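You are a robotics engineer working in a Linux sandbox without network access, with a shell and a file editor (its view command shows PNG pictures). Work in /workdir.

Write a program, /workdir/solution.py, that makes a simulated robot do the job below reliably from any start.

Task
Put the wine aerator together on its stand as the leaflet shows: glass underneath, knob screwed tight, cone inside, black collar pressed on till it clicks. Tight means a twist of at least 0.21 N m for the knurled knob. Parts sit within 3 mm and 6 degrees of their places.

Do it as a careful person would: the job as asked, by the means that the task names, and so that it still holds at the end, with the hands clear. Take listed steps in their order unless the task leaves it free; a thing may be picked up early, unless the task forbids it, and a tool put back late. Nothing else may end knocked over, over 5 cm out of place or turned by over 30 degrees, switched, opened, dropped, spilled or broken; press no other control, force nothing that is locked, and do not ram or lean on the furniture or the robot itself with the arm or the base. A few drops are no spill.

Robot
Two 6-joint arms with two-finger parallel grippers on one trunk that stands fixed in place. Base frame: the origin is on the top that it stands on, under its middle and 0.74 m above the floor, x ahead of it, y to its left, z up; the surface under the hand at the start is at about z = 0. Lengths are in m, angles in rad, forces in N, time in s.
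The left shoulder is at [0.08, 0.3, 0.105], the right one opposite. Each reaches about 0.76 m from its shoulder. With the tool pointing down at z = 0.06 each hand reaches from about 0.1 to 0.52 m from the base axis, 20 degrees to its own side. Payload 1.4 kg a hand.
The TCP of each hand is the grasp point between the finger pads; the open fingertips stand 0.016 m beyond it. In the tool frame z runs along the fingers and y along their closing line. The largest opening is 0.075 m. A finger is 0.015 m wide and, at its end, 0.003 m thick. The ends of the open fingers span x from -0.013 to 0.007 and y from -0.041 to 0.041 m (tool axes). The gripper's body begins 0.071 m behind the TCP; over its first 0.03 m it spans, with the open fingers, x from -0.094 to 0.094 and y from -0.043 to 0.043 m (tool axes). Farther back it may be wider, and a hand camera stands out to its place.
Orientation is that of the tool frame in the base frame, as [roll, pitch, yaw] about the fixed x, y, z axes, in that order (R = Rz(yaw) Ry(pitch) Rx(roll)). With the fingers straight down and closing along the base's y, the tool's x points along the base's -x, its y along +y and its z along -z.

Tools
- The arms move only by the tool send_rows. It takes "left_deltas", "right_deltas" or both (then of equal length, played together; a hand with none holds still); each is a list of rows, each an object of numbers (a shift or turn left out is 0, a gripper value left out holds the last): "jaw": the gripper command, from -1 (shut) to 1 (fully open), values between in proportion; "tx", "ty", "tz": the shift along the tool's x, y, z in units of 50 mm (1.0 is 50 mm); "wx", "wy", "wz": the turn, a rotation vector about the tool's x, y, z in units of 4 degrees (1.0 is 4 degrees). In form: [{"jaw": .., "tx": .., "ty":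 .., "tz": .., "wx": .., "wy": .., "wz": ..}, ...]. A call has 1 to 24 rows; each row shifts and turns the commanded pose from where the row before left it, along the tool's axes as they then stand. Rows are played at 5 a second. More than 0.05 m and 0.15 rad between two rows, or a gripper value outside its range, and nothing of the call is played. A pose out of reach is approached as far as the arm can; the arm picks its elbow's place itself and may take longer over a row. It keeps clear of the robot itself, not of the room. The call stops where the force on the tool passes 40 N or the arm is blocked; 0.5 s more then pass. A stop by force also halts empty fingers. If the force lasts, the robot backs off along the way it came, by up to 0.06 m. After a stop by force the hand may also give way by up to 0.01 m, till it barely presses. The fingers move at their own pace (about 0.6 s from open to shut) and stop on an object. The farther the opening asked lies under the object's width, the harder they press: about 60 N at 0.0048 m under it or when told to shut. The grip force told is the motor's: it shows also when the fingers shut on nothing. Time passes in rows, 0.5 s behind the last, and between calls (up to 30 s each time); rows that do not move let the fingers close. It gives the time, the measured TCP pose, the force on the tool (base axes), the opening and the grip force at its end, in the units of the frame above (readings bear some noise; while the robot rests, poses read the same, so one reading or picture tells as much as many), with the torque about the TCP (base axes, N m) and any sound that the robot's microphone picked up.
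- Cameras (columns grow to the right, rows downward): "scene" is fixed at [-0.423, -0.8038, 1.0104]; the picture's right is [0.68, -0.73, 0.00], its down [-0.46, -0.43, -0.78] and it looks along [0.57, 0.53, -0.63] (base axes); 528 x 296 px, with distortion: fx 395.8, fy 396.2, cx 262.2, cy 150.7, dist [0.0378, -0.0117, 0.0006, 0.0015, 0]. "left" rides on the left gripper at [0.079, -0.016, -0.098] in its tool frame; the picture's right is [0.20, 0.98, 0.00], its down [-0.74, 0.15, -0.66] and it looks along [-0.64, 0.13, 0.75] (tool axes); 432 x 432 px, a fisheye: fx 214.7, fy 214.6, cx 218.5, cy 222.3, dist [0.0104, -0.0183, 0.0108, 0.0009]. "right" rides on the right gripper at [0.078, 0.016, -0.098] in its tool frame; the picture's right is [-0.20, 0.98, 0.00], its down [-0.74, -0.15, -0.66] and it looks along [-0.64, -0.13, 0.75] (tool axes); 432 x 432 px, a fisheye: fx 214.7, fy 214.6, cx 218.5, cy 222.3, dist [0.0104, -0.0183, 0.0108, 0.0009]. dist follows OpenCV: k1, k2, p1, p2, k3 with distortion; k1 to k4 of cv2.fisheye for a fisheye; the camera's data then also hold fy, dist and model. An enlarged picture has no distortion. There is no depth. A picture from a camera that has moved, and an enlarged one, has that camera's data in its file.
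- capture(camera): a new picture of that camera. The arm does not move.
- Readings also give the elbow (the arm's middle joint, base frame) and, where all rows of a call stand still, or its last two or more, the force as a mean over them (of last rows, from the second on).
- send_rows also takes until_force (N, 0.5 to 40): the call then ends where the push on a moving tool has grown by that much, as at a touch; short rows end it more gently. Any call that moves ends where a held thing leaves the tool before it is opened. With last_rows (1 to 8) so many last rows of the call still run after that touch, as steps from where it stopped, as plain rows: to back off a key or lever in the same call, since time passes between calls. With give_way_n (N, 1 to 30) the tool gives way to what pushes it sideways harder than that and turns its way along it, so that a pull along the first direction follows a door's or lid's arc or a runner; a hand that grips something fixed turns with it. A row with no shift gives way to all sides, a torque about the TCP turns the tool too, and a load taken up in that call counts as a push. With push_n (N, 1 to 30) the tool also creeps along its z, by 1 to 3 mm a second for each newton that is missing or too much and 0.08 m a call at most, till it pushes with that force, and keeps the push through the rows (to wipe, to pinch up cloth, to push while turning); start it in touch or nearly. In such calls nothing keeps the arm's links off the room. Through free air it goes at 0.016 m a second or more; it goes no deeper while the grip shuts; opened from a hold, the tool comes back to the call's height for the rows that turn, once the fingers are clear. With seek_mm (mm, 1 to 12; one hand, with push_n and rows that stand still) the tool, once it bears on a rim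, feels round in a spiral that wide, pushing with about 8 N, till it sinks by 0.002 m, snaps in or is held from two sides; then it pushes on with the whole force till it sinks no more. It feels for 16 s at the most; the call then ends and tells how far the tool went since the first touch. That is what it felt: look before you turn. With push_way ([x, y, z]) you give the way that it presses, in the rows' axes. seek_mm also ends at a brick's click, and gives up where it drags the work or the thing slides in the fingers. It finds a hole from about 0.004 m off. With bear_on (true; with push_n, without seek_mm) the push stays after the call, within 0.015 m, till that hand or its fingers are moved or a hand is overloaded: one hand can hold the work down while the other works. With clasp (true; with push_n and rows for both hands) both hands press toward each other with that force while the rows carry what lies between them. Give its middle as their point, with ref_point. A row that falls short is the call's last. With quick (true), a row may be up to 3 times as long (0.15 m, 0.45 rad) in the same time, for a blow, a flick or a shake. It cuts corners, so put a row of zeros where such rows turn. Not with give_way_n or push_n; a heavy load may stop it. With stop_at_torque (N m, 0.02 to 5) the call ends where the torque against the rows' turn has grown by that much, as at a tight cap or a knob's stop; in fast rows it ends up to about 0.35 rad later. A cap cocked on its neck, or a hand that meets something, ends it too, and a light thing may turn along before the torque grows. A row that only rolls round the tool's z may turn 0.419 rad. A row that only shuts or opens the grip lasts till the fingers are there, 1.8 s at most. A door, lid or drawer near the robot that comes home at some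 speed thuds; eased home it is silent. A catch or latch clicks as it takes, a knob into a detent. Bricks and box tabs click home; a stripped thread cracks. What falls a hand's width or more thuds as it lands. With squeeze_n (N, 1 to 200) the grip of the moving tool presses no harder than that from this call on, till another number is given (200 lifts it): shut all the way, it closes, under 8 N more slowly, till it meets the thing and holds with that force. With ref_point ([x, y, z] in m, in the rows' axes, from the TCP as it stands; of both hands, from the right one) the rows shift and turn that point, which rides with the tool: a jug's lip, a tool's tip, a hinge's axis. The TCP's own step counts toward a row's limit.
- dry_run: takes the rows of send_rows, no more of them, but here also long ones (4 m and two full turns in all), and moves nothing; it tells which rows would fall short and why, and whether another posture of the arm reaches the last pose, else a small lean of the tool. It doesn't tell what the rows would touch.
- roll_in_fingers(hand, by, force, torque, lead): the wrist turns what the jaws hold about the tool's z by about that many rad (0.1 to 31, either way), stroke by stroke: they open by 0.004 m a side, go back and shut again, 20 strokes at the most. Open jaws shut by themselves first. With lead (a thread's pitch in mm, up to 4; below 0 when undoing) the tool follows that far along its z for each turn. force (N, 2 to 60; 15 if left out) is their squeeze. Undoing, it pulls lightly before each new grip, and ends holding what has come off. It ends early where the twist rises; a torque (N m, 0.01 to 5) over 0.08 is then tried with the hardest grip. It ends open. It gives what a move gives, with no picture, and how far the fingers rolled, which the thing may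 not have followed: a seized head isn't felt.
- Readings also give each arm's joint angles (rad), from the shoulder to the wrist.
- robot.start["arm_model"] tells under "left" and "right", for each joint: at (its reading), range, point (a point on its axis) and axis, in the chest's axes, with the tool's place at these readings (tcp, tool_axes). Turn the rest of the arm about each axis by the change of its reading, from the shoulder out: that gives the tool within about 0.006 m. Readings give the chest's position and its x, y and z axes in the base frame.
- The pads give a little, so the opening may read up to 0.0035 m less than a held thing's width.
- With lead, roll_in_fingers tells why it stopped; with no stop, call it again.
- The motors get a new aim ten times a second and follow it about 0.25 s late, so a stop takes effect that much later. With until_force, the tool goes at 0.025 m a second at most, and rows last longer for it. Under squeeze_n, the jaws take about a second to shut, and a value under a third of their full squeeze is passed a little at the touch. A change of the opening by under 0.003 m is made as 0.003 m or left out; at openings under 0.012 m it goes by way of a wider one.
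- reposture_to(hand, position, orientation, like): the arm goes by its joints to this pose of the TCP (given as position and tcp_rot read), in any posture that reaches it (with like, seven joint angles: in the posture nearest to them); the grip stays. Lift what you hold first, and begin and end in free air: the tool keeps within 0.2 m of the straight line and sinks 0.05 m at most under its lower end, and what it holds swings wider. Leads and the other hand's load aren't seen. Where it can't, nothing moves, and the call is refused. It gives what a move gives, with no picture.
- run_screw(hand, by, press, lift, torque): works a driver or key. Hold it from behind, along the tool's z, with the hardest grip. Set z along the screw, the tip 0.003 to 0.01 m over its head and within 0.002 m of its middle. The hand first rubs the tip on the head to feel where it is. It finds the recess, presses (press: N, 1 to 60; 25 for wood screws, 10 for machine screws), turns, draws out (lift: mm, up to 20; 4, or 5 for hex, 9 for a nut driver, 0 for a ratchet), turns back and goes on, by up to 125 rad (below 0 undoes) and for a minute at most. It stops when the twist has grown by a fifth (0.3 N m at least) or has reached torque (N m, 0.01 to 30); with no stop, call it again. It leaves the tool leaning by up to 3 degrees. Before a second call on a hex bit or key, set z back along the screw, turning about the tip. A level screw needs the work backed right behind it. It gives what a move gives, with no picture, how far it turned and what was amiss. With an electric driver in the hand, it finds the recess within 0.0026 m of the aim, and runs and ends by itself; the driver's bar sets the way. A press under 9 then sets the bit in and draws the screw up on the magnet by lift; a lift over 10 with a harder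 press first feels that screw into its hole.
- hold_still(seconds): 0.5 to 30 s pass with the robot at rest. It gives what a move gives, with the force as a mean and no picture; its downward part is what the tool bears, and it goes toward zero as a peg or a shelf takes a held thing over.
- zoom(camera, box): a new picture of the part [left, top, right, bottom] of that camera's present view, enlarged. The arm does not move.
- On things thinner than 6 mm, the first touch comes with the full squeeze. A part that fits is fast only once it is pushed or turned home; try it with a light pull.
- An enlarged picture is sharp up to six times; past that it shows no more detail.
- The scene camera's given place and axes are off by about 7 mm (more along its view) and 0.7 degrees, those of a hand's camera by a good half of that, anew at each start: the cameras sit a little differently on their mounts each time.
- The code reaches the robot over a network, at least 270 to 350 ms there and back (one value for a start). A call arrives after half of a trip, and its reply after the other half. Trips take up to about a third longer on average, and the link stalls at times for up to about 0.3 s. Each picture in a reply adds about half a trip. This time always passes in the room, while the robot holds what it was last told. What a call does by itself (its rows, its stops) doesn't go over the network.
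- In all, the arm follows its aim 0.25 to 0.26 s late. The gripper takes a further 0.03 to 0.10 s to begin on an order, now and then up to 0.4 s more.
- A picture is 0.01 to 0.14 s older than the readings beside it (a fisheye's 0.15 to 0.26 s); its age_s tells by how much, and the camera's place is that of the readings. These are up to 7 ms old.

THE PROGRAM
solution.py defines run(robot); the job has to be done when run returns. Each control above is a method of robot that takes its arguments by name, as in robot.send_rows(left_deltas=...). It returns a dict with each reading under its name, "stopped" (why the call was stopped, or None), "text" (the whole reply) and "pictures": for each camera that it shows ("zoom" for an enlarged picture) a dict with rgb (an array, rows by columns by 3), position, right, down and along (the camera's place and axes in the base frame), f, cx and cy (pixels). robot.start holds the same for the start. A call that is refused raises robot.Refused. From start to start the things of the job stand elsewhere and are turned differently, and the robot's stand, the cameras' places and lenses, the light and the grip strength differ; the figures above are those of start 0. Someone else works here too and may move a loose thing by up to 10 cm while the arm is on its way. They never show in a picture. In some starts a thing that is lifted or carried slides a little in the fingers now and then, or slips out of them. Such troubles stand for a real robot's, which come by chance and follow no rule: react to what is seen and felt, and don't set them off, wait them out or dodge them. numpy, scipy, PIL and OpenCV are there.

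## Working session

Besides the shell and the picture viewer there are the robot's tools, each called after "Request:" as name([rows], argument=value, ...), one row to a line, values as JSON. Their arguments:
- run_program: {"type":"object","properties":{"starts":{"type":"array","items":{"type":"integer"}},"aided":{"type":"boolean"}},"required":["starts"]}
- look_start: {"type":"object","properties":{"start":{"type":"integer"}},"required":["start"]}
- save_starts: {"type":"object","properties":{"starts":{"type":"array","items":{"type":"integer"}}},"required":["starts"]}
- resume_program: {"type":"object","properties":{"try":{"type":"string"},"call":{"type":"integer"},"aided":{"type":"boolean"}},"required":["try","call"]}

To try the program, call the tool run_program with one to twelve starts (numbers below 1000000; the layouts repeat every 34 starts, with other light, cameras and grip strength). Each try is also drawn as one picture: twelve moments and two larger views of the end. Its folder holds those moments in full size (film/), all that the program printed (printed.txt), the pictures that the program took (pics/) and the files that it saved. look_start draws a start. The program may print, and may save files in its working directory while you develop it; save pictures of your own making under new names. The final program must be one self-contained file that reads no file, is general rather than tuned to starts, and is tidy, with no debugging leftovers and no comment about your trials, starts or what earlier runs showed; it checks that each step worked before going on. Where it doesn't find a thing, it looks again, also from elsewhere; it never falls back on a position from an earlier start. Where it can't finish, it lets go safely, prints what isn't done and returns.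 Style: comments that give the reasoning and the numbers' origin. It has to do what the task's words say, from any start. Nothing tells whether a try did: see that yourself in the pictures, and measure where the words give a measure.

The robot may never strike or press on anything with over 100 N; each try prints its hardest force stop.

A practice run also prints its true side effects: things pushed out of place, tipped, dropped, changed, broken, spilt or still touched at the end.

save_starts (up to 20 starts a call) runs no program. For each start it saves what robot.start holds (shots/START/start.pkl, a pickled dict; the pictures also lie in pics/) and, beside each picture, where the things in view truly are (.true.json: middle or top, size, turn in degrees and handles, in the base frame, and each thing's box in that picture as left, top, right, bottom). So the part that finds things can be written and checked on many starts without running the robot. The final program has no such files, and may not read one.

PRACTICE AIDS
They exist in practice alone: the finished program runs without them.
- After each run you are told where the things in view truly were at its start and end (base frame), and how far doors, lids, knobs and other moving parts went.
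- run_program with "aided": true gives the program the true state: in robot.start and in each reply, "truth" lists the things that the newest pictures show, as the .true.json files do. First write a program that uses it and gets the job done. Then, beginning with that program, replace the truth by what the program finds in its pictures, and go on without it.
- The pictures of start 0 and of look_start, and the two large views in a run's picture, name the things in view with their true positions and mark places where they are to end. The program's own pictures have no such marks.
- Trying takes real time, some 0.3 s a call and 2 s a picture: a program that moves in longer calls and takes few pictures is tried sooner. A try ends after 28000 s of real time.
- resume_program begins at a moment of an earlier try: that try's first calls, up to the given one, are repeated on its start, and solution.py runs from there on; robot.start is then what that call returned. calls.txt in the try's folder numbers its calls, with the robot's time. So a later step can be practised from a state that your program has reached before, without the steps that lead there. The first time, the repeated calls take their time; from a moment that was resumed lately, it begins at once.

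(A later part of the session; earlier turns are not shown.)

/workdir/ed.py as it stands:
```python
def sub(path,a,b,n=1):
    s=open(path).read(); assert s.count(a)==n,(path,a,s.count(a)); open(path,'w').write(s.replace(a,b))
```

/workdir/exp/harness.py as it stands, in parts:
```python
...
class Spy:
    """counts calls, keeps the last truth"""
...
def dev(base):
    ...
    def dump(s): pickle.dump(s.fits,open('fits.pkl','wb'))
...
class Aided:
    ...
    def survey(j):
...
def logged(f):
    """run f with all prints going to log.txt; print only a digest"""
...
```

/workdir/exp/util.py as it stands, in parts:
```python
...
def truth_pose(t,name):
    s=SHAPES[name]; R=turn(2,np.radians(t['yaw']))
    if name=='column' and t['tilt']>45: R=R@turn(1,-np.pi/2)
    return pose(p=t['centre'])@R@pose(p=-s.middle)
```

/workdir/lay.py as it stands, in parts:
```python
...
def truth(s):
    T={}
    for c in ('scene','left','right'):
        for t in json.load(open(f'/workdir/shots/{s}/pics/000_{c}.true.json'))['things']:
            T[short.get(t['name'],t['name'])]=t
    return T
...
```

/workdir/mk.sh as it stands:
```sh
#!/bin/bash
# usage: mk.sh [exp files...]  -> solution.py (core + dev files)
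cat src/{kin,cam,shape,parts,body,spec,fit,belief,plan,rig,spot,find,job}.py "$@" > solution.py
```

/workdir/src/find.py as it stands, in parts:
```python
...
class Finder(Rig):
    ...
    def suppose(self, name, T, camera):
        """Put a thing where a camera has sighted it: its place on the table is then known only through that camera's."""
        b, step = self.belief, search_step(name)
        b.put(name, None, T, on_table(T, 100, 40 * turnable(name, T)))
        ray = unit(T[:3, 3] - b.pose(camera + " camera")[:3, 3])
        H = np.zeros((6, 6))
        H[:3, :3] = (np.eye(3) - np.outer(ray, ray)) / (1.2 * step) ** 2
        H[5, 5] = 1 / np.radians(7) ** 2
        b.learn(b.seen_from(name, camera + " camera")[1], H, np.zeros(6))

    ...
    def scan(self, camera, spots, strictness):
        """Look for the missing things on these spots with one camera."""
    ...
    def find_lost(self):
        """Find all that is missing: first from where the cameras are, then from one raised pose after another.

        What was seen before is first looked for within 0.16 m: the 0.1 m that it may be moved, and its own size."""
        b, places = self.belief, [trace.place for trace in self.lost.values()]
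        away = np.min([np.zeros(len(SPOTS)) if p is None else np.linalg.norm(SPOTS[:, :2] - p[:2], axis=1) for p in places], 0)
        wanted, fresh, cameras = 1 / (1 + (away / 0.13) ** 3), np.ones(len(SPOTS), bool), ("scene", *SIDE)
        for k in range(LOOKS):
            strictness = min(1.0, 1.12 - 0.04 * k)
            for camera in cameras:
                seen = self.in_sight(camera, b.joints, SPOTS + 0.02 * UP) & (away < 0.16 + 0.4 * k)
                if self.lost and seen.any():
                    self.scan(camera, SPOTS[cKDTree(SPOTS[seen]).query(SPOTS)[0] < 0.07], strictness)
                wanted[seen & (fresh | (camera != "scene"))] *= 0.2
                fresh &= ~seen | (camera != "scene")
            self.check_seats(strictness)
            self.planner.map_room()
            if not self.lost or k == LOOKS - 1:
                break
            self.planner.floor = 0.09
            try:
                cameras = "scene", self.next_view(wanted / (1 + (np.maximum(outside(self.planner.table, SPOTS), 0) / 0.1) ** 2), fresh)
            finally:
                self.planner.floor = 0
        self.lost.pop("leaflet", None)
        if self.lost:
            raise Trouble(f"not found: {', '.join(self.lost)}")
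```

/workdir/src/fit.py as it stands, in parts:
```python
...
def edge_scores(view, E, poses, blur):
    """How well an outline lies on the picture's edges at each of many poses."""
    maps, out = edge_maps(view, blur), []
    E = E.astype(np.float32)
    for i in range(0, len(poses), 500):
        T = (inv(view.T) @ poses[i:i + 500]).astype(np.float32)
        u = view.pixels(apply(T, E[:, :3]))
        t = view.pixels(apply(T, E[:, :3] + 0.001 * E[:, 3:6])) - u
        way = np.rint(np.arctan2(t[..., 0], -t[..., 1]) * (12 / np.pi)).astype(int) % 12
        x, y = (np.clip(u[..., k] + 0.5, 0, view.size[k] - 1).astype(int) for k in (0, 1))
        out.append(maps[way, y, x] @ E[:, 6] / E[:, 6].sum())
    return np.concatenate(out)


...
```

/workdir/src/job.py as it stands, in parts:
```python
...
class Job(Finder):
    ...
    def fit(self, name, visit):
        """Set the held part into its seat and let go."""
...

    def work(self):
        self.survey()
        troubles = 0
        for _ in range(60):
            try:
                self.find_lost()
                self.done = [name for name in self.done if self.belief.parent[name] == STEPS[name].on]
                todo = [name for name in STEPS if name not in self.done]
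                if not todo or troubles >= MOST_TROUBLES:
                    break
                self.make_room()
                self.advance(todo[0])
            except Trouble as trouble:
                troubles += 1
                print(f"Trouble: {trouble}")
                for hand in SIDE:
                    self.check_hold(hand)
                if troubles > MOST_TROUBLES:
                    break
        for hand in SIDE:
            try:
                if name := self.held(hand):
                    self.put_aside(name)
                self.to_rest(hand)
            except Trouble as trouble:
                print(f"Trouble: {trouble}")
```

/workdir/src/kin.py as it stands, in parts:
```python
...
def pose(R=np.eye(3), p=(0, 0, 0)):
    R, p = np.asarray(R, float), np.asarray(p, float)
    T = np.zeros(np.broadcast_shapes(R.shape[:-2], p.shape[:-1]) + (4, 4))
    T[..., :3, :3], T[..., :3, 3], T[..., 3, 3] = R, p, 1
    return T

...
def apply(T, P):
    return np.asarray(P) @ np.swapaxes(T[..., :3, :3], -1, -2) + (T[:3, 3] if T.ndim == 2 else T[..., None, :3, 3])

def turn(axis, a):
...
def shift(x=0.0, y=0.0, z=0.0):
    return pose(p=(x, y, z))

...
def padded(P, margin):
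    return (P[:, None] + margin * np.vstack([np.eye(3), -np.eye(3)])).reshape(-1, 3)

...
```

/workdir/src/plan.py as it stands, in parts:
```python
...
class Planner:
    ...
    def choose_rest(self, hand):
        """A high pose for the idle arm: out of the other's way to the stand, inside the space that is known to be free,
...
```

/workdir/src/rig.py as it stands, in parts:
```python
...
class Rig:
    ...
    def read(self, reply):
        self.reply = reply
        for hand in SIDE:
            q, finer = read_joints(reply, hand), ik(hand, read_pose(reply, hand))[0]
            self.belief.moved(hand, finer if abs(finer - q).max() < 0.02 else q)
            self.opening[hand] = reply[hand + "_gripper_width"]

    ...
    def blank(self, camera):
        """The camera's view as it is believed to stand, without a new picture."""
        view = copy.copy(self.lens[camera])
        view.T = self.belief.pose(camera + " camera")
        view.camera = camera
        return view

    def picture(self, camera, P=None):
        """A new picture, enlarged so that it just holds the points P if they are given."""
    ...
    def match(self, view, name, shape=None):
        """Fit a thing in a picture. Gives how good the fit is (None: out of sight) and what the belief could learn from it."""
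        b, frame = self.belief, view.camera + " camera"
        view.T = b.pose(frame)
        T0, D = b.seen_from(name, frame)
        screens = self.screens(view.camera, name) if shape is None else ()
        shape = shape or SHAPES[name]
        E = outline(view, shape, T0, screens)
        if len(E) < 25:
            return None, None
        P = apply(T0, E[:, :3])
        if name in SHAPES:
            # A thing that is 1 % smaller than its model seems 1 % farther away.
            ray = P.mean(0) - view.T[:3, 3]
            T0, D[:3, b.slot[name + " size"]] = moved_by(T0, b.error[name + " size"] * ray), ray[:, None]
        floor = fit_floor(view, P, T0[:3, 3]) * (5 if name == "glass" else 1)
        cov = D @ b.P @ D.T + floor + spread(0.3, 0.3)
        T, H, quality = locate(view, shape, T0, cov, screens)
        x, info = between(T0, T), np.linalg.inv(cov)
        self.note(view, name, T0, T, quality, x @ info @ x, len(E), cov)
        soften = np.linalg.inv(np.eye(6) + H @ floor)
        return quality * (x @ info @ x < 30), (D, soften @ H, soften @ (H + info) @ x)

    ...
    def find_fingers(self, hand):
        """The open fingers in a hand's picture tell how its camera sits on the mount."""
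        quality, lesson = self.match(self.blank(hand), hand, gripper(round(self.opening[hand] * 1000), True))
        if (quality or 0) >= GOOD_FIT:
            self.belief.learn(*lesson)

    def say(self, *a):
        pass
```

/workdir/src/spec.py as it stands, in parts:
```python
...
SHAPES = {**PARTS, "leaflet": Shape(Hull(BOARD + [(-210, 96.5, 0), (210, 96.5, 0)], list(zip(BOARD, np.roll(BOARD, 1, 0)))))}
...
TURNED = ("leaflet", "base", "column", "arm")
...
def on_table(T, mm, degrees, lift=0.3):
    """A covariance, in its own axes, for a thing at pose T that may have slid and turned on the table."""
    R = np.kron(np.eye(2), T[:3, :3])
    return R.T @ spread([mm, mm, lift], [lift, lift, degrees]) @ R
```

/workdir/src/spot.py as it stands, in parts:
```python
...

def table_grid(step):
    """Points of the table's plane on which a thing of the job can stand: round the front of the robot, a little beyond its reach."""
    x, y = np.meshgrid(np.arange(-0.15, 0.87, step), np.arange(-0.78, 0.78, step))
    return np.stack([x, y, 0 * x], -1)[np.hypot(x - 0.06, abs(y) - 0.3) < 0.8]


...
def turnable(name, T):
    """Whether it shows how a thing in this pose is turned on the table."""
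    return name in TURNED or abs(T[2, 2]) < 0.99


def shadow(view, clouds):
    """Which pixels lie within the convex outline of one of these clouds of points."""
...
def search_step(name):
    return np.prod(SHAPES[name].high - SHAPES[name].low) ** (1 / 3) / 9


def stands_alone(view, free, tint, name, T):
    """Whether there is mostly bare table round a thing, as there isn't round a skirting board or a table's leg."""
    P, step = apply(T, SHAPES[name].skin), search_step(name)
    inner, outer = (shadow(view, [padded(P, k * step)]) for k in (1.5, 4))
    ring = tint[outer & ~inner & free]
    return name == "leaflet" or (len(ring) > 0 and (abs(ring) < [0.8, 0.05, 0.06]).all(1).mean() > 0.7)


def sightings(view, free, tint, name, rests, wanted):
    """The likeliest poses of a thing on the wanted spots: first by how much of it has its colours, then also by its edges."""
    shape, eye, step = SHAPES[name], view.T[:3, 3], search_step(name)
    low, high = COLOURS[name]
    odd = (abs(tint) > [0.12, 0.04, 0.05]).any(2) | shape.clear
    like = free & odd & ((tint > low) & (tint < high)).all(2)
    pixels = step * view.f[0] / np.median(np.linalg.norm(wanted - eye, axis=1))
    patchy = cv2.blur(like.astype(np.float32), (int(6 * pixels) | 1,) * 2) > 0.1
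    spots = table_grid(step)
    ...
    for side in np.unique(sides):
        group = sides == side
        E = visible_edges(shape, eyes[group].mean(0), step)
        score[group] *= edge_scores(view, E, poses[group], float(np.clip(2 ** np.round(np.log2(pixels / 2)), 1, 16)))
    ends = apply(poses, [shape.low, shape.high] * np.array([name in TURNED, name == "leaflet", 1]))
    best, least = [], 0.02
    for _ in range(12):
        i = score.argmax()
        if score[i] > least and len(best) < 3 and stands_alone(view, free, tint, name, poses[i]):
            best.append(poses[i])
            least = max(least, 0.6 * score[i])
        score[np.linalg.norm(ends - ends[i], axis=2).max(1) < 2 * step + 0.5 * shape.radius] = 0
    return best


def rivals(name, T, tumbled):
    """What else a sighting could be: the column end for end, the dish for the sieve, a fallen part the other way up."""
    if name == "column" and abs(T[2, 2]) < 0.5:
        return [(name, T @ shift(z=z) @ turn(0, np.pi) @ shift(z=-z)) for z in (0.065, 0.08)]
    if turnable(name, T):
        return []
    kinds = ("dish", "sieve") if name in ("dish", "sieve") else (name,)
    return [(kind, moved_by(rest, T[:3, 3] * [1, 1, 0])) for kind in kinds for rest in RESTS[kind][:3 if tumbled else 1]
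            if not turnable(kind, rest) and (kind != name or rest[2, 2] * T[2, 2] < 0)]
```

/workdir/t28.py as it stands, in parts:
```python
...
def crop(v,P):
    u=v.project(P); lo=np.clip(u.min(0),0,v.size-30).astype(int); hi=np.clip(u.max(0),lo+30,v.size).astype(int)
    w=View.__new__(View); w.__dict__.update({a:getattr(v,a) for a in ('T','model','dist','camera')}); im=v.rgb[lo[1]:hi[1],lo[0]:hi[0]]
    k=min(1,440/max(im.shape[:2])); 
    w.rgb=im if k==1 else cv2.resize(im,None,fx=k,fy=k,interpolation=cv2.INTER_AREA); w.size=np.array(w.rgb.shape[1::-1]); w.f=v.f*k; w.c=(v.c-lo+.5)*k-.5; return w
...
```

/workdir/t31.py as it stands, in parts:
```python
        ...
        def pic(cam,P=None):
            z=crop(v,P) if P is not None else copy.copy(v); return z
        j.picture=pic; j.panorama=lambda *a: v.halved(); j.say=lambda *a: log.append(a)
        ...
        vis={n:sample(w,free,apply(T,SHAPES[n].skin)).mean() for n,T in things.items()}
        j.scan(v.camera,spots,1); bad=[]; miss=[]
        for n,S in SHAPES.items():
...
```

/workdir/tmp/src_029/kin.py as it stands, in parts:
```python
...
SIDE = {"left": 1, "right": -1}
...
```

View /workdir/tmp/a.png

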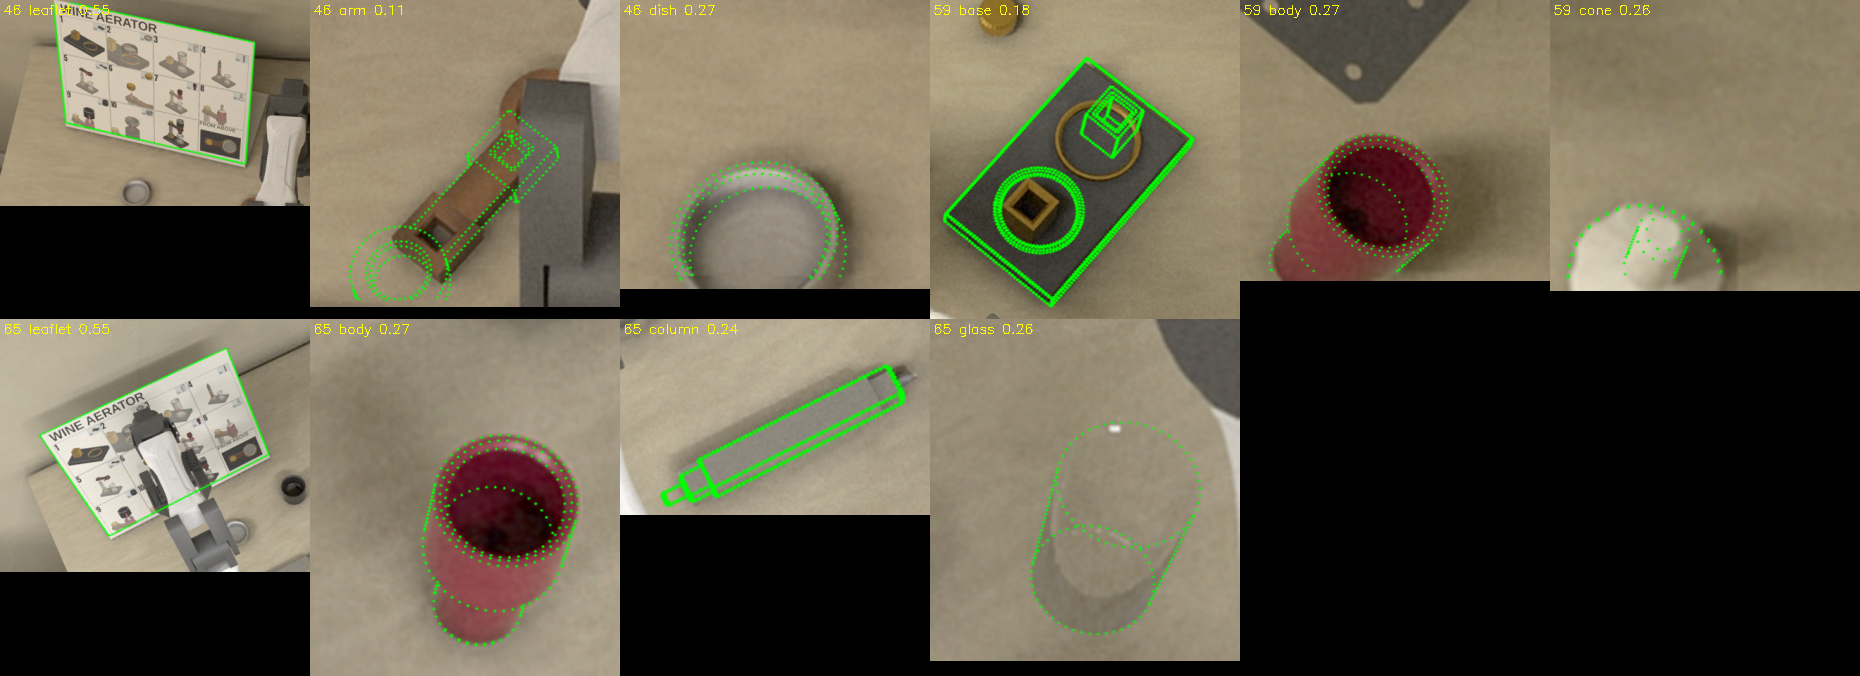

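```bash
cd /workdir && export OMP_NUM_THREADS=1 OPENBLAS_NUM_THREADS=1; ulimit -v 2500000; python - <<'E'
from ed import sub
sub('src/find.py','on_table(T, 100, 40 * turnable(name, T)))','on_table(T, 100, 40 * turnable(name, T), 6 if name == "leaflet" else 0.3))')
sub('src/spot.py','''    if name == "column" and abs(T[2, 2]) < 0.5:
        return [(name, T @ shift(z=z) @ turn(0, np.pi) @ shift(z=-z)) for z in (0.065, 0.08)]
    if turnable(name, T):
        return []
''','''    if turnable(name, T):
        pivots = apply(T, [SHAPES[name].middle, *PIVOTS[name]]) if name in PIVOTS else []
        return [(name, pose(p=p) @ turn(2, np.pi) @ pose(p=-p) @ T) for p in pivots]
''')
sub('src/spot.py','''

def table_grid''','''# Turned end for end about its middle or about these points, much of a long thing looks as before.
PIVOTS = {"base": [(0.04, 0, 0)], "column": [(0, 0, 0.065)], "arm": [(0.09, 0, 0)], "body": [], "glass": [], "collar": []}


def table_grid''')
sub('src/fit.py',"E[:, 6] / E[:, 6].sum())\n    return np.concatenate","E[:, 6] / max(E[:, 6].sum(), 1))\n    return np.concatenate")
sub('t31.py',"z=crop(v,P) if","v.T=b.pose(cam+' camera'); z=crop(v,P) if")
sub('t31.py',"j.scan(v.camera,spots,1);","T00=v.T.copy(); j.scan(v.camera,spots,1); v.T=T00;")
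sub('src/job.py','''    def work(self):
        self.survey()
''','''    def survey(self):
        for hand in SIDE:
            self.find_fingers(hand)
        self.find_lost()
        for hand in SIDE:
            self.planner.choose_rest(hand)

    def work(self):
        self.survey()
''')
sub('src/find.py','''        b, places = self.belief, [trace''','''        if not self.lost:
            return
        b, places = self.belief, [trace''')
sub('src/rig.py','self.match(self.blank(hand), hand,','self.match(self.picture(hand), hand,')
E
cat > exp/e16.py <<'E'
def run(robot):
    def f():
        j=dev(Job)(Spy(robot)); j.robot.job=j; b=j.belief
        try: j.survey()
        finally:
            o=[]
            for n,S in SHAPES.items():
                t=j.robot.truth.get(n)
                if n not in b.local: o.append(n+' MISSING')
                elif t:
                    T=b.pose(n); d=np.linalg.norm(apply(T,S.middle)-t['centre']); U=truth_pose(t,n); k=2*(n=='column')
                    a=np.degrees(np.arccos(np.clip(T[:2,k]@U[:2,k],-1,1))) if n in TURNED else 0
                    if d>.025 or a>8: o.append('%s %.0fmm %.0fdeg'%(n,d*1000,a))
            j.say('DONE',o); j.dump()
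            import resource; print('rss',resource.getrusage(0).ru_maxrss//1000)
    logged(f)
E
./mk.sh exp/util.py exp/harness.py exp/e16.py
(timeout 570 python t31.py 038_start{46,59,65} > tmp/o1.txt 2>&1 &  timeout 570 python t31.py 038_start{52,50,48} > tmp/o2.txt 2>&1; wait); cat tmp/o1.txt tmp/o2.txt | sed 's/pano_//; s/np.float64//g' | grep -e scene_0 -e BAD -e rror
```

```text
46/26_scene_0 11s 18 found 6 L miss []
46/43_left_0 5s 13 found 2 L miss [] BAD [('leaflet', array([-205.7,   42. ,   -1.1,  -10.4,   18.3,  172.2]), [(array([0.56 , 0.703]), [((0.38), 'leaflet')])])]
46/60_scene_1 9s 14 found 3 L miss [('arm', [0.3])] BAD [('leaflet', array([ -47.9, -271.6,   -0.2,  -16.8,  -13.8,  -76.6]), [(array([0.684, 0.517]), [(0, 'leaflet')]), (array([0.591, 0.425]), [((0.39), 'leaflet')]), (array([0.684, 0.517]), [((0.28), 'leaflet')])])]
46/90_right_2 7s 13 found 4 L miss [('dish', [0.18]), ('column', [0.07, 0.08, 0.17]), ('body', []), ('collar', []), ('sieve', [0.17])] BAD [('leaflet', array([ 1. , 65.9,  1.3, -3.4,  3.6, -2.6]), [(array([0.622, 0.61 ]), [((0.34), 'leaflet')])])]
59/18_scene_0 13s 17 found 8 L miss []
65/19_scene_0 8s 16 found 9 L miss [('column', [0.19, 0.09, 0.3])]
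52/21_scene_0 15s 17 found 10 L miss [] BAD [('leaflet', array([815.3,  16.5,  -6.8,   0.1,  25.4,  -4.6]), [(array([ 0.684, -0.595]), [((0.32), 'leaflet')]), (array([ 0.838, -0.471]), [((0.3), 'leaflet')]), (array([-0.088, -0.595]), [((0.26), 'leaflet')])])]
50/25_scene_0 12s 17 found 10 L miss []
50/92_right_2 9s 14 found 8 L miss [] BAD [('leaflet', array([-18. ,  94.2,   0.5, -13.5,   3.5, -19. ]), [(array([0.653, 0.332]), [((0.49), 'leaflet')]), (array([0.715, 0.486]), [((0.43), 'leaflet')])])]
48/24_scene_0 9s 15 found 9 L miss []
48/47_right_0 3s 7 found 3 L miss [] BAD [('leaflet', array([  96.1, -220.2,   -0.5,  -10. ,  -10.9,  -63.6]), [(array([ 0.715, -0.1  ]), [((0.39), 'leaflet')])])]
48/56_scene_1 6s 9 found 3 L miss [] BAD [('leaflet', array([ 54.3, 144.7,  -0.6, -14.5, -18.5, -78.5]), [(array([0.622, 0.085]), [((0.29), 'leaflet')]), (array([0.684, 0.239]), [((0.37), 'leaflet')]), (array([0.653, 0.27 ]), [((0.34), 'leaflet')])])]
48/70_left_1 10s 19 found 5 L miss [('glass', [0.17, 0.05, 0.02]), ('column', [0.08, 0.08, 0.15]), ('sieve', [0.05, 0.04, 0.04])] BAD [('leaflet', array([  62.1, -178.1,   -0.9,   12. ,  -11.9,   68.5]), [(array([0.591, 0.085]), [((0.34), 'leaflet')]), (array([ 0.777, -0.008]), [((0.2), 'leaflet')]), (array([ 0.684, -0.07 ]), [((0.51), 'leaflet')])])]
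```

```bash
cd /workdir && export OMP_NUM_THREADS=1 OPENBLAS_NUM_THREADS=1; ulimit -v 2500000; grep -n "leaflet" src/find.py src/spot.py src/rig.py | head -30; python - <<'E'
from ed import sub
sub('src/find.py',', 6 if name == "leaflet" else 0.3))','))')
sub('src/rig.py','(5 if name == "glass" else 1)','{"glass": 5, "leaflet": 60}.get(name, 1)')
s=open('src/spot.py').read()
a=s.index('def stands_alone'); b=s.index('def sightings')
s=s[:a]+'''def stands_alone(view, free, tint, like, name, T):
    """Whether there is mostly bare table round a part, as there isn't round a skirting board or a table's leg.

    Behind the leaflet there may be anything, only not more of its white."""
    P, step = apply(T, SHAPES[name].skin), min(search_step(name), 0.015)
    inner, outer = (shadow(view, [padded(P, k * step)]) for k in (1.5, 4))
    ring = outer & ~inner & free
    return ring.any() and (like[ring].mean() < 0.15 if name == "leaflet" else (abs(tint[ring]) < [0.8, 0.05, 0.06]).all(1).mean() > 0.65)


'''+s[b:]
s=s.replace('stands_alone(view, free, tint, name, poses[i])','stands_alone(view, free, tint, like, name, poses[i])')
open('src/spot.py','w').write(s)
E
(timeout 570 python t31.py 038_start{46,59,65,47,49,51} > tmp/o1.txt 2>&1 &  timeout 570 python t31.py 038_start{52,50,48,53,56,60} > tmp/o2.txt 2>&1; wait); cat tmp/o1.txt tmp/o2.txt | sed 's/pano_//; s/np.float64//g' | grep -e scene_0 -e BAD -e rror -e leaflet -e ' L '
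```

```text
src/find.py:86:        b.put(name, None, T, on_table(T, 100, 40 * turnable(name, T), 6 if name == "leaflet" else 0.3))
src/find.py:130:        view = self.panorama(camera, np.vstack([spots, spots + (0.2 if "leaflet" in self.lost else 0.09) * UP]))
src/find.py:140:        """Which points a camera sees past the robot and the leaflet, with the arms at these joint readings."""
src/find.py:155:        if "leaflet" in b.local:
src/find.py:156:            back = inv(b.pose("leaflet"))
src/find.py:157:            seen[seen] = ~SHAPES["leaflet"].hides(apply(back, P[seen]), apply(back, T[:3, 3]), 0.01)
src/find.py:217:        self.lost.pop("leaflet", None)
src/spot.py:4:COLOURS = {"leaflet": ((-0.35, -0.16, 0.04), (1.2, 0.0, 0.35)), "base": ((-1.9, -0.15, 0.0), (-0.3, 0.03, 0.35)), "body": ((-4, 0.38, -0.3), (0.2, 2.5, 1.2)),
src/spot.py:65:    """Points at which a thing's colour is sampled: just under its skin, or on the leaflet's face."""
src/spot.py:67:    if name == "leaflet":
src/spot.py:83:    return name == "leaflet" or (len(ring) > 0 and (abs(ring) < [0.8, 0.05, 0.06]).all(1).mean() > 0.7)
src/spot.py:102:            good = (shown > (0.4 if name == "leaflet" else 0.7)) & (share > 0.5 * shown)
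src/spot.py:103:            if name == "leaflet":
src/spot.py:116:    ends = apply(poses, [shape.low, shape.high] * np.array([name in TURNED, name == "leaflet", 1]))
46/26_scene_0 12s 15 found 7 L miss []
59/18_scene_0 13s 16 found 8 L miss []
59/55_scene_1 5s 13 found 7 L miss [('body', [0.08])]
59/88_right_2 8s 16 found 9 L miss []
65/19_scene_0 10s 17 found 9 L miss [('column', [0.18, 0.12, 0.31])]
65/51_scene_1 5s 17 found 3 L miss [('body', [0.12]), ('sieve', [0.06])]
65/77_scene_2 8s 21 found 2 L miss []
65/87_right_2 18s 14 found 6  miss [('dish', [0.19]), ('leaflet', [0.3])]
47/19_scene_0 7s 17 found 9 L miss []
47/57_scene_1 8s 21 found 6 L miss [('base', [0.2, 0.15])]
47/76_scene_2 4s 14 found 5 L miss []
49/17_scene_0 7s 14 found 10 L miss []
49/55_scene_1 7s 11 found 3 L miss [('base', [0.3]), ('glass', [0.2]), ('collar', [0.16]), ('sieve', [0.17])]
49/88_right_2 8s 18 found 7 L miss [('dish', [0.22, 0.17])]
51/17_scene_0 7s 19 found 10 L miss []
51/52_scene_1 5s 15 found 9 L miss []
51/81_left_2 3s 13 found 4 L miss []
52/21_scene_0 14s 13 found 9  miss []
50/25_scene_0 11s 16 found 10 L miss []
50/58_scene_1 6s 15 found 5 L miss [('base', [0.23, 0.11]), ('glass', [0.17, 0.06]), ('body', [0.12]), ('cone', [0.13, 0.12]), ('sieve', [0.12])]
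48/24_scene_0 9s 14 found 10 L miss []
48/83_scene_2 7s 14 found 6 L miss [('dish', [0.11]), ('knob', [0.15])]
53/17_scene_0 7s 17 found 9 L miss []
56/17_scene_0 7s 16 found 10 L miss []
56/59_right_1 6s 16 found 7 L miss []
60/23_scene_0 10s 13 found 8 L miss []
```

```bash
cd /workdir && ./mk.sh exp/util.py exp/harness.py exp/e16.py
python -c "import ast;ast.parse(open('solution.py').read())"
```

```text
(no output)
```

Request:
run_program(starts=[69,77,86,87,80,97,100,93,90,71,74,78], aided=true)

```text
start 69: the program ran to its end; ended at 32 s after 39 calls; force stops 0; side effects: none; picture: runs/039_start69/film.png
truly, at the start (base frame, m): slate base middle [0.216, -0.221, 0.03], turned 55.0 degrees; drip dish middle [0.092, -0.086, 0.009], turned 3.0 degrees; small tasting glass middle [0.666, -0.433, 0.037], turned 134.0 degrees; square column middle [0.142, -0.001, 0.01], turned 144.0 degrees; wooden arm middle [0.215, 0.064, 0.008], turned -59.0 degrees; aerator body middle [0.472, -0.173, 0.043], turned 5.0 degrees; spreader cone middle [0.369, -0.143, 0.023], turned 68.0 degrees; sediment sieve middle [0.553, -0.228, 0.012], turned 155.0 degrees; knurled knob middle [0.323, -0.088, 0.011], turned -133.0 degrees; pouring collar middle [0.491, -0.018, 0.022], turned 166.0 degrees; wine aerator leaflet middle [0.388, 0.286, 0.133], turned -45.0 degrees
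truly, at the end (base frame, m): slate base middle [0.216, -0.221, 0.03], turned 55.0 degrees; drip dish middle [0.092, -0.086, 0.009], turned 3.0 degrees; small tasting glass middle [0.666, -0.433, 0.037], turned 134.0 degrees; square column middle [0.142, -0.001, 0.01], turned 144.0 degrees; wooden arm middle [0.215, 0.064, 0.008], turned -59.0 degrees; aerator body middle [0.472, -0.173, 0.043], turned 5.0 degrees; spreader cone middle [0.369, -0.143, 0.023], turned 68.0 degrees; sediment sieve middle [0.553, -0.228, 0.012], turned 155.0 degrees; knurled knob middle [0.323, -0.088, 0.011], turned -133.0 degrees; pouring collar middle [0.491, -0.018, 0.022], turned 166.0 degrees; wine aerator leaflet middle [0.388, 0.286, 0.133], turned -45.0 degrees
 39    0s cpu  14 DONE []
rss 349

start 77: the program ran to its end; ended at 151 s after 189 calls; force stops 0; side effects: none; picture: runs/039_start77/film.png
truly, at the start (base frame, m): slate base middle [0.322, -0.259, 0.03], turned 84.0 degrees; drip dish middle [0.459, -0.222, 0.009], turned -101.0 degrees; small tasting glass middle [0.136, -0.226, 0.037], turned 168.0 degrees; square column middle [0.244, 0.065, 0.01], turned 79.0 degrees; wooden arm middle [0.118, 0.013, 0.008], turned -97.0 degrees; aerator body middle [0.141, -0.377, 0.043], turned -137.0 degrees; spreader cone middle [0.189, -0.608, 0.023], turned -179.0 degrees; sediment sieve middle [0.349, -0.433, 0.012], turned -152.0 degrees; knurled knob middle [0.46, 0.037, 0.011], turned 30.0 degrees; pouring collar middle [0.336, -0.079, 0.022], turned 176.0 degrees; wine aerator leaflet middle [0.654, -0.028, 0.133], turned -86.0 degrees
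truly, at the end (base frame, m): slate base middle [0.322, -0.259, 0.03], turned 84.0 degrees; drip dish middle [0.459, -0.222, 0.009], turned -101.0 degrees; small tasting glass middle [0.136, -0.226, 0.037], turned 168.0 degrees; square column middle [0.244, 0.065, 0.01], turned 79.0 degrees; wooden arm middle [0.118, 0.013, 0.008], turned -97.0 degrees; aerator body middle [0.141, -0.377, 0.043], turned -137.0 degrees; spreader cone middle [0.189, -0.608, 0.023], turned -179.0 degrees; sediment sieve middle [0.349, -0.433, 0.012], turned -152.0 degrees; knurled knob middle [0.46, 0.037, 0.011], turned 30.0 degrees; pouring collar middle [0.336, -0.079, 0.022], turned 176.0 degrees; wine aerator leaflet middle [0.654, -0.028, 0.133], turned -86.0 degrees
189  132s cpu  25 DONE []
rss 407

start 86: the program ran to its end; ended at 43 s after 53 calls; force stops 0; side effects: none; picture: runs/039_start86/film.png
truly, at the start (base frame, m): slate base middle [0.475, -0.467, 0.03], turned 89.0 degrees; drip dish middle [0.182, -0.421, 0.009], turned 75.0 degrees; small tasting glass middle [0.342, 0.047, 0.037], turned 65.0 degrees; square column middle [0.333, -0.483, 0.01], turned -87.0 degrees; wooden arm middle [0.163, -0.551, 0.008], turned -21.0 degrees; aerator body middle [0.446, -0.214, 0.043], turned -24.0 degrees; spreader cone middle [0.247, 0.053, 0.023], turned 120.0 degrees; sediment sieve middle [0.218, -0.064, 0.012], turned 16.0 degrees; knurled knob middle [0.35, -0.256, 0.011], turned 101.0 degrees; pouring collar middle [0.156, -0.229, 0.022], turned 152.0 degrees; wine aerator leaflet middle [-0.07, -0.593, 0.133], turned 94.0 degrees
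truly, at the end (base frame, m): slate base middle [0.475, -0.467, 0.03], turned 89.0 degrees; drip dish middle [0.182, -0.421, 0.009], turned 75.0 degrees; small tasting glass middle [0.342, 0.047, 0.037], turned 65.0 degrees; square column middle [0.333, -0.483, 0.01], turned -87.0 degrees; wooden arm middle [0.163, -0.551, 0.008], turned -21.0 degrees; aerator body middle [0.446, -0.214, 0.043], turned -24.0 degrees; spreader cone middle [0.247, 0.053, 0.023], turned 120.0 degrees; sediment sieve middle [0.218, -0.064, 0.012], turned 16.0 degrees; knurled knob middle [0.35, -0.256, 0.011], turned 101.0 degrees; pouring collar middle [0.156, -0.229, 0.022], turned 152.0 degrees; wine aerator leaflet middle [-0.07, -0.593, 0.133], turned 94.0 degrees
 53    0s cpu  20 DONE ['leaflet 33mm 1deg']
rss 512

start 87: the program ran to its end; ended at 81 s after 83 calls; force stops 0; side effects: none; picture: runs/039_start87/film.png
truly, at the start (base frame, m): slate base middle [0.288, -0.212, 0.03], turned -81.0 degrees; drip dish middle [0.409, -0.071, 0.009], turned -85.0 degrees; small tasting glass middle [0.302, -0.454, 0.037], turned 111.0 degrees; square column middle [0.275, 0.02, 0.01], turned 104.0 degrees; wooden arm middle [0.108, -0.136, 0.008], turned -49.0 degrees; aerator body middle [0.213, -0.368, 0.043], turned 114.0 degrees; spreader cone middle [0.135, -0.52, 0.023], turned -65.0 degrees; sediment sieve middle [0.485, -0.189, 0.012], turned 97.0 degrees; knurled knob middle [0.313, 0.213, 0.011], turned -22.0 degrees; pouring collar middle [0.49, -0.401, 0.022], turned -94.0 degrees; wine aerator leaflet middle [0.595, 0.136, 0.133], turned -101.0 degrees
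truly, at the end (base frame, m): slate base middle [0.288, -0.212, 0.03], turned -81.0 degrees; drip dish middle [0.409, -0.071, 0.009], turned -85.0 degrees; small tasting glass middle [0.302, -0.454, 0.037], turned 111.0 degrees; square column middle [0.275, 0.02, 0.01], turned 104.0 degrees; wooden arm middle [0.108, -0.136, 0.008], turned -49.0 degrees; aerator body middle [0.213, -0.368, 0.043], turned 114.0 degrees; spreader cone middle [0.135, -0.52, 0.023], turned -65.0 degrees; sediment sieve middle [0.485, -0.189, 0.012], turned 97.0 degrees; knurled knob middle [0.313, 0.213, 0.011], turned -22.0 degrees; pouring collar middle [0.49, -0.401, 0.022], turned -94.0 degrees; wine aerator leaflet middle [0.595, 0.136, 0.133], turned -101.0 degrees
 83   68s cpu  19 DONE []
rss 364

start 80: the program ran to its end; ended at 109 s after 131 calls; force stops 0; side effects: none; picture: runs/039_start80/film.png
truly, at the start (base frame, m): slate base middle [0.327, 0.168, 0.03], turned 1.0 degrees; drip dish middle [0.412, 0.641, 0.009], turned 94.0 degrees; small tasting glass middle [0.265, 0.01, 0.037], turned 166.0 degrees; square column middle [0.254, 0.511, 0.01], turned 90.0 degrees; wooden arm middle [0.358, 0.409, 0.008], turned -35.0 degrees; aerator body middle [0.257, 0.274, 0.043], turned -74.0 degrees; spreader cone middle [0.153, -0.106, 0.023], turned -106.0 degrees; sediment sieve middle [0.16, 0.271, 0.012], turned 121.0 degrees; knurled knob middle [0.082, 0.468, 0.011], turned 160.0 degrees; pouring collar middle [0.227, 0.371, 0.022], turned 107.0 degrees; wine aerator leaflet middle [0.626, 0.602, 0.133], turned -100.0 degrees
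truly, at the end (base frame, m): slate base middle [0.327, 0.168, 0.03], turned 1.0 degrees; drip dish middle [0.412, 0.641, 0.009], turned 94.0 degrees; small tasting glass middle [0.265, 0.01, 0.037], turned 166.0 degrees; square column middle [0.254, 0.511, 0.01], turned 90.0 degrees; wooden arm middle [0.358, 0.409, 0.008], turned -35.0 degrees; aerator body middle [0.257, 0.274, 0.043], turned -74.0 degrees; spreader cone middle [0.153, -0.106, 0.023], turned -106.0 degrees; sediment sieve middle [0.16, 0.271, 0.012], turned 121.0 degrees; knurled knob middle [0.082, 0.468, 0.011], turned 160.0 degrees; pouring collar middle [0.227, 0.371, 0.022], turned 107.0 degrees
131   98s cpu  24 DONE []
rss 389

start 97: the program ran to its end; ended at 35 s after 43 calls; force stops 0; side effects: none; picture: runs/039_start97/film.png
truly, at the start (base frame, m): slate base middle [0.225, 0.139, 0.03], turned 35.0 degrees; drip dish middle [0.121, 0.455, 0.009], turned -94.0 degrees; small tasting glass middle [0.433, 0.234, 0.037], turned 152.0 degrees; square column middle [0.235, 0.412, 0.01], turned 94.0 degrees; wooden arm middle [0.39, 0.426, 0.008], turned 9.0 degrees; aerator body middle [0.437, -0.117, 0.043], turned 58.0 degrees; spreader cone middle [0.12, -0.1, 0.023], turned -19.0 degrees; sediment sieve middle [0.383, 0.094, 0.012], turned -168.0 degrees; knurled knob middle [0.506, 0.128, 0.011], turned 167.0 degrees; pouring collar middle [0.267, -0.056, 0.022], turned 45.0 degrees; wine aerator leaflet middle [0.616, 0.518, 0.133], turned -95.0 degrees
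truly, at the end (base frame, m): slate base middle [0.225, 0.139, 0.03], turned 35.0 degrees; drip dish middle [0.121, 0.455, 0.009], turned -94.0 degrees; small tasting glass middle [0.433, 0.234, 0.037], turned 152.0 degrees; square column middle [0.235, 0.412, 0.01], turned 94.0 degrees; wooden arm middle [0.39, 0.426, 0.008], turned 9.0 degrees; aerator body middle [0.437, -0.117, 0.043], turned 58.0 degrees; spreader cone middle [0.12, -0.1, 0.023], turned -19.0 degrees; sediment sieve middle [0.383, 0.094, 0.012], turned -168.0 degrees; knurled knob middle [0.506, 0.128, 0.011], turned 167.0 degrees; pouring collar middle [0.267, -0.056, 0.022], turned 45.0 degrees; wine aerator leaflet middle [0.616, 0.518, 0.133], turned -95.0 degrees
 43    0s cpu  13 DONE ['column 480mm 4deg']
rss 300

start 100: the program ran to its end; ended at 118 s after 118 calls; force stops 0; side effects: none; picture: runs/039_start100/film.png
truly, at the start (base frame, m): slate base middle [0.292, 0.071, 0.03], turned 10.0 degrees; drip dish middle [0.114, 0.123, 0.009], turned -108.0 degrees; small tasting glass middle [0.41, -0.284, 0.037], turned -2.0 degrees; square column middle [0.294, 0.277, 0.01], turned 96.0 degrees; wooden arm middle [0.304, 0.518, 0.008], turned 26.0 degrees; aerator body middle [0.323, -0.131, 0.043], turned 89.0 degrees; spreader cone middle [0.173, -0.036, 0.023], turned -91.0 degrees; sediment sieve middle [0.412, -0.142, 0.012], turned -162.0 degrees; knurled knob middle [0.457, 0.149, 0.011], turned -134.0 degrees; pouring collar middle [0.22, -0.286, 0.022], turned -92.0 degrees; wine aerator leaflet middle [0.632, 0.374, 0.133], turned -86.0 degrees
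truly, at the end (base frame, m): slate base middle [0.292, 0.071, 0.03], turned 10.0 degrees; drip dish middle [0.114, 0.123, 0.009], turned -108.0 degrees; small tasting glass middle [0.41, -0.284, 0.037], turned -2.0 degrees; square column middle [0.294, 0.277, 0.01], turned 96.0 degrees; wooden arm middle [0.304, 0.518, 0.008], turned 26.0 degrees; aerator body middle [0.323, -0.131, 0.043], turned 89.0 degrees; spreader cone middle [0.173, -0.036, 0.023], turned -91.0 degrees; sediment sieve middle [0.412, -0.142, 0.012], turned -162.0 degrees; knurled knob middle [0.457, 0.149, 0.011], turned -134.0 degrees; pouring collar middle [0.22, -0.286, 0.022], turned -92.0 degrees
118  105s cpu  23 DONE ['column 988mm 31deg']
rss 415

start 93: the program ran to its end; ended at 43 s after 51 calls; force stops 0; side effects: none; picture: runs/039_start93/film.png
truly, at the start (base frame, m): slate base middle [0.347, 0.026, 0.03], turned -88.0 degrees; drip dish middle [0.3, 0.428, 0.009], turned 164.0 degrees; small tasting glass middle [0.418, 0.307, 0.037], turned -82.0 degrees; square column middle [0.484, 0.171, 0.01], turned 63.0 degrees; wooden arm middle [0.55, 0.39, 0.008], turned 46.0 degrees; aerator body middle [0.006, -0.137, 0.043], turned -164.0 degrees; spreader cone middle [0.206, 0.14, 0.023], turned -61.0 degrees; sediment sieve middle [0.188, -0.138, 0.012], turned -62.0 degrees; knurled knob middle [0.488, -0.045, 0.011], turned 20.0 degrees; pouring collar middle [0.299, 0.273, 0.022], turned 92.0 degrees; wine aerator leaflet middle [0.802, 0.192, 0.133], turned -138.0 degrees
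truly, at the end (base frame, m): slate base middle [0.347, 0.026, 0.03], turned -88.0 degrees; drip dish middle [0.3, 0.428, 0.009], turned 164.0 degrees; small tasting glass middle [0.418, 0.307, 0.037], turned -82.0 degrees; square column middle [0.484, 0.171, 0.01], turned 63.0 degrees; wooden arm middle [0.55, 0.39, 0.008], turned 46.0 degrees; aerator body middle [0.006, -0.137, 0.043], turned -164.0 degrees; spreader cone middle [0.206, 0.14, 0.023], turned -61.0 degrees; sediment sieve middle [0.188, -0.138, 0.012], turned -62.0 degrees; knurled knob middle [0.488, -0.045, 0.011], turned 20.0 degrees; pouring collar middle [0.299, 0.273, 0.022], turned 92.0 degrees; wine aerator leaflet middle [0.802, 0.192, 0.133], turned -138.0 degrees
 51    0s cpu  21 DONE []
rss 416

start 90: the program ran to its end; ended at 80 s after 90 calls; force stops 0; side effects: none; picture: runs/039_start90/film.png
truly, at the start (base frame, m): slate base middle [0.221, 0.003, 0.03], turned 132.0 degrees; drip dish middle [0.381, 0.152, 0.009], turned -132.0 degrees; small tasting glass middle [0.279, -0.202, 0.037], turned -96.0 degrees; square column middle [0.272, 0.279, 0.01], turned 109.0 degrees; wooden arm middle [0.53, -0.021, 0.008], turned -29.0 degrees; aerator body middle [0.395, -0.165, 0.043], turned 85.0 degrees; spreader cone middle [0.399, 0.022, 0.023], turned -16.0 degrees; sediment sieve middle [0.495, -0.148, 0.012], turned 48.0 degrees; knurled knob middle [0.19, 0.148, 0.011], turned -101.0 degrees; pouring collar middle [0.275, -0.291, 0.022], turned -119.0 degrees; wine aerator leaflet middle [0.603, 0.285, 0.133], turned -100.0 degrees
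truly, at the end (base frame, m): slate base middle [0.221, 0.003, 0.03], turned 132.0 degrees; drip dish middle [0.381, 0.152, 0.009], turned -132.0 degrees; small tasting glass middle [0.279, -0.202, 0.037], turned -96.0 degrees; square column middle [0.272, 0.279, 0.01], turned 109.0 degrees; wooden arm middle [0.53, -0.021, 0.008], turned -29.0 degrees; aerator body middle [0.395, -0.165, 0.043], turned 85.0 degrees; spreader cone middle [0.399, 0.022, 0.023], turned -16.0 degrees; sediment sieve middle [0.495, -0.148, 0.012], turned 48.0 degrees; knurled knob middle [0.19, 0.148, 0.011], turned -101.0 degrees; pouring collar middle [0.275, -0.291, 0.022], turned -119.0 degrees
 90   62s cpu  29 DONE []
rss 401

start 71: the program ran to its end; ended at 127 s after 146 calls; force stops 0; side effects: none; picture: runs/039_start71/film.png
truly, at the start (base frame, m): slate base middle [0.175, 0.039, 0.03], turned -90.0 degrees; drip dish middle [0.371, 0.154, 0.009], turned -173.0 degrees; small tasting glass middle [0.36, -0.301, 0.037], turned -81.0 degrees; square column middle [0.261, 0.284, 0.01], turned 128.0 degrees; wooden arm middle [0.37, 0.297, 0.008], turned -98.0 degrees; aerator body middle [0.3, -0.102, 0.043], turned -141.0 degrees; spreader cone middle [0.286, -0.257, 0.023], turned 11.0 degrees; sediment sieve middle [0.214, -0.418, 0.012], turned 107.0 degrees; knurled knob middle [0.246, -0.188, 0.011], turned -121.0 degrees; pouring collar middle [0.39, -0.073, 0.022], turned 154.0 degrees; wine aerator leaflet middle [0.642, 0.263, 0.133], turned -85.0 degrees
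truly, at the end (base frame, m): slate base middle [0.175, 0.039, 0.03], turned -90.0 degrees; drip dish middle [0.371, 0.154, 0.009], turned -173.0 degrees; small tasting glass middle [0.36, -0.301, 0.037], turned -81.0 degrees; square column middle [0.261, 0.284, 0.01], turned 128.0 degrees; wooden arm middle [0.37, 0.297, 0.008], turned -98.0 degrees; aerator body middle [0.3, -0.102, 0.043], turned -141.0 degrees; spreader cone middle [0.286, -0.257, 0.023], turned 11.0 degrees; sediment sieve middle [0.214, -0.418, 0.012], turned 107.0 degrees; knurled knob middle [0.246, -0.188, 0.011], turned -121.0 degrees; pouring collar middle [0.39, -0.073, 0.022], turned 154.0 degrees
146  103s cpu  27 DONE ['leaflet 710mm 6deg']
rss 448

start 74: the program ran to its end; ended at 73 s after 85 calls; force stops 0; side effects: none; picture: runs/039_start74/film.png
truly, at the start (base frame, m): slate base middle [0.238, -0.046, 0.03], turned -167.0 degrees; drip dish middle [0.312, 0.097, 0.009], turned 52.0 degrees; small tasting glass middle [0.226, -0.224, 0.037], turned -66.0 degrees; square column middle [0.269, 0.285, 0.01], turned 124.0 degrees; wooden arm middle [0.431, 0.009, 0.008], turned 66.0 degrees; aerator body middle [0.267, -0.453, 0.043], turned 64.0 degrees; spreader cone middle [0.333, -0.163, 0.023], turned 50.0 degrees; sediment sieve middle [0.406, -0.145, 0.012], turned -177.0 degrees; knurled knob middle [0.362, 0.188, 0.011], turned -64.0 degrees; pouring collar middle [0.501, -0.297, 0.022], turned -13.0 degrees; wine aerator leaflet middle [0.629, 0.23, 0.133], turned -82.0 degrees
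truly, at the end (base frame, m): slate base middle [0.238, -0.046, 0.03], turned -167.0 degrees; drip dish middle [0.312, 0.097, 0.009], turned 52.0 degrees; small tasting glass middle [0.226, -0.224, 0.037], turned -66.0 degrees; square column middle [0.269, 0.285, 0.01], turned 124.0 degrees; wooden arm middle [0.431, 0.009, 0.008], turned 66.0 degrees; aerator body middle [0.267, -0.453, 0.043], turned 64.0 degrees; spreader cone middle [0.333, -0.163, 0.023], turned 50.0 degrees; sediment sieve middle [0.406, -0.145, 0.012], turned -177.0 degrees; knurled knob middle [0.362, 0.188, 0.011], turned -64.0 degrees; pouring collar middle [0.501, -0.297, 0.022], turned -13.0 degrees; wine aerator leaflet middle [0.629, 0.23, 0.133], turned -82.0 degrees
 85   54s cpu  20 DONE ['column 987mm 19deg']
rss 351

start 78: the program ran to its end; ended at 152 s after 146 calls; force stops 0; side effects: none; picture: runs/039_start78/film.png
truly, at the start (base frame, m): slate base middle [0.232, 0.084, 0.03], turned 140.0 degrees; drip dish middle [0.597, 0.273, 0.009], turned -2.0 degrees; small tasting glass middle [0.342, -0.139, 0.037], turned -63.0 degrees; square column middle [0.261, 0.295, 0.01], turned 70.0 degrees; wooden arm middle [0.424, 0.229, 0.008], turned -174.0 degrees; aerator body middle [0.283, -0.077, 0.043], turned 0.0 degrees; spreader cone middle [-0.005, -0.179, 0.023], turned 23.0 degrees; sediment sieve middle [0.175, -0.097, 0.012], turned 138.0 degrees; knurled knob middle [0.477, 0.117, 0.011], turned 12.0 degrees; pouring collar middle [0.382, -0.003, 0.022], turned 139.0 degrees; wine aerator leaflet middle [0.658, -0.01, 0.133], turned -146.0 degrees
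truly, at the end (base frame, m): slate base middle [0.232, 0.084, 0.03], turned 140.0 degrees; drip dish middle [0.597, 0.273, 0.009], turned -2.0 degrees; small tasting glass middle [0.342, -0.139, 0.037], turned -63.0 degrees; square column middle [0.261, 0.295, 0.01], turned 70.0 degrees; wooden arm middle [0.424, 0.229, 0.008], turned -174.0 degrees; aerator body middle [0.283, -0.077, 0.043], turned 0.0 degrees; spreader cone middle [-0.005, -0.179, 0.023], turned 23.0 degrees; sediment sieve middle [0.175, -0.097, 0.012], turned 138.0 degrees; knurled knob middle [0.477, 0.117, 0.011], turned 12.0 degrees; pouring collar middle [0.382, -0.003, 0.022], turned 139.0 degrees
146  120s cpu  56 DONE []
rss 597
```

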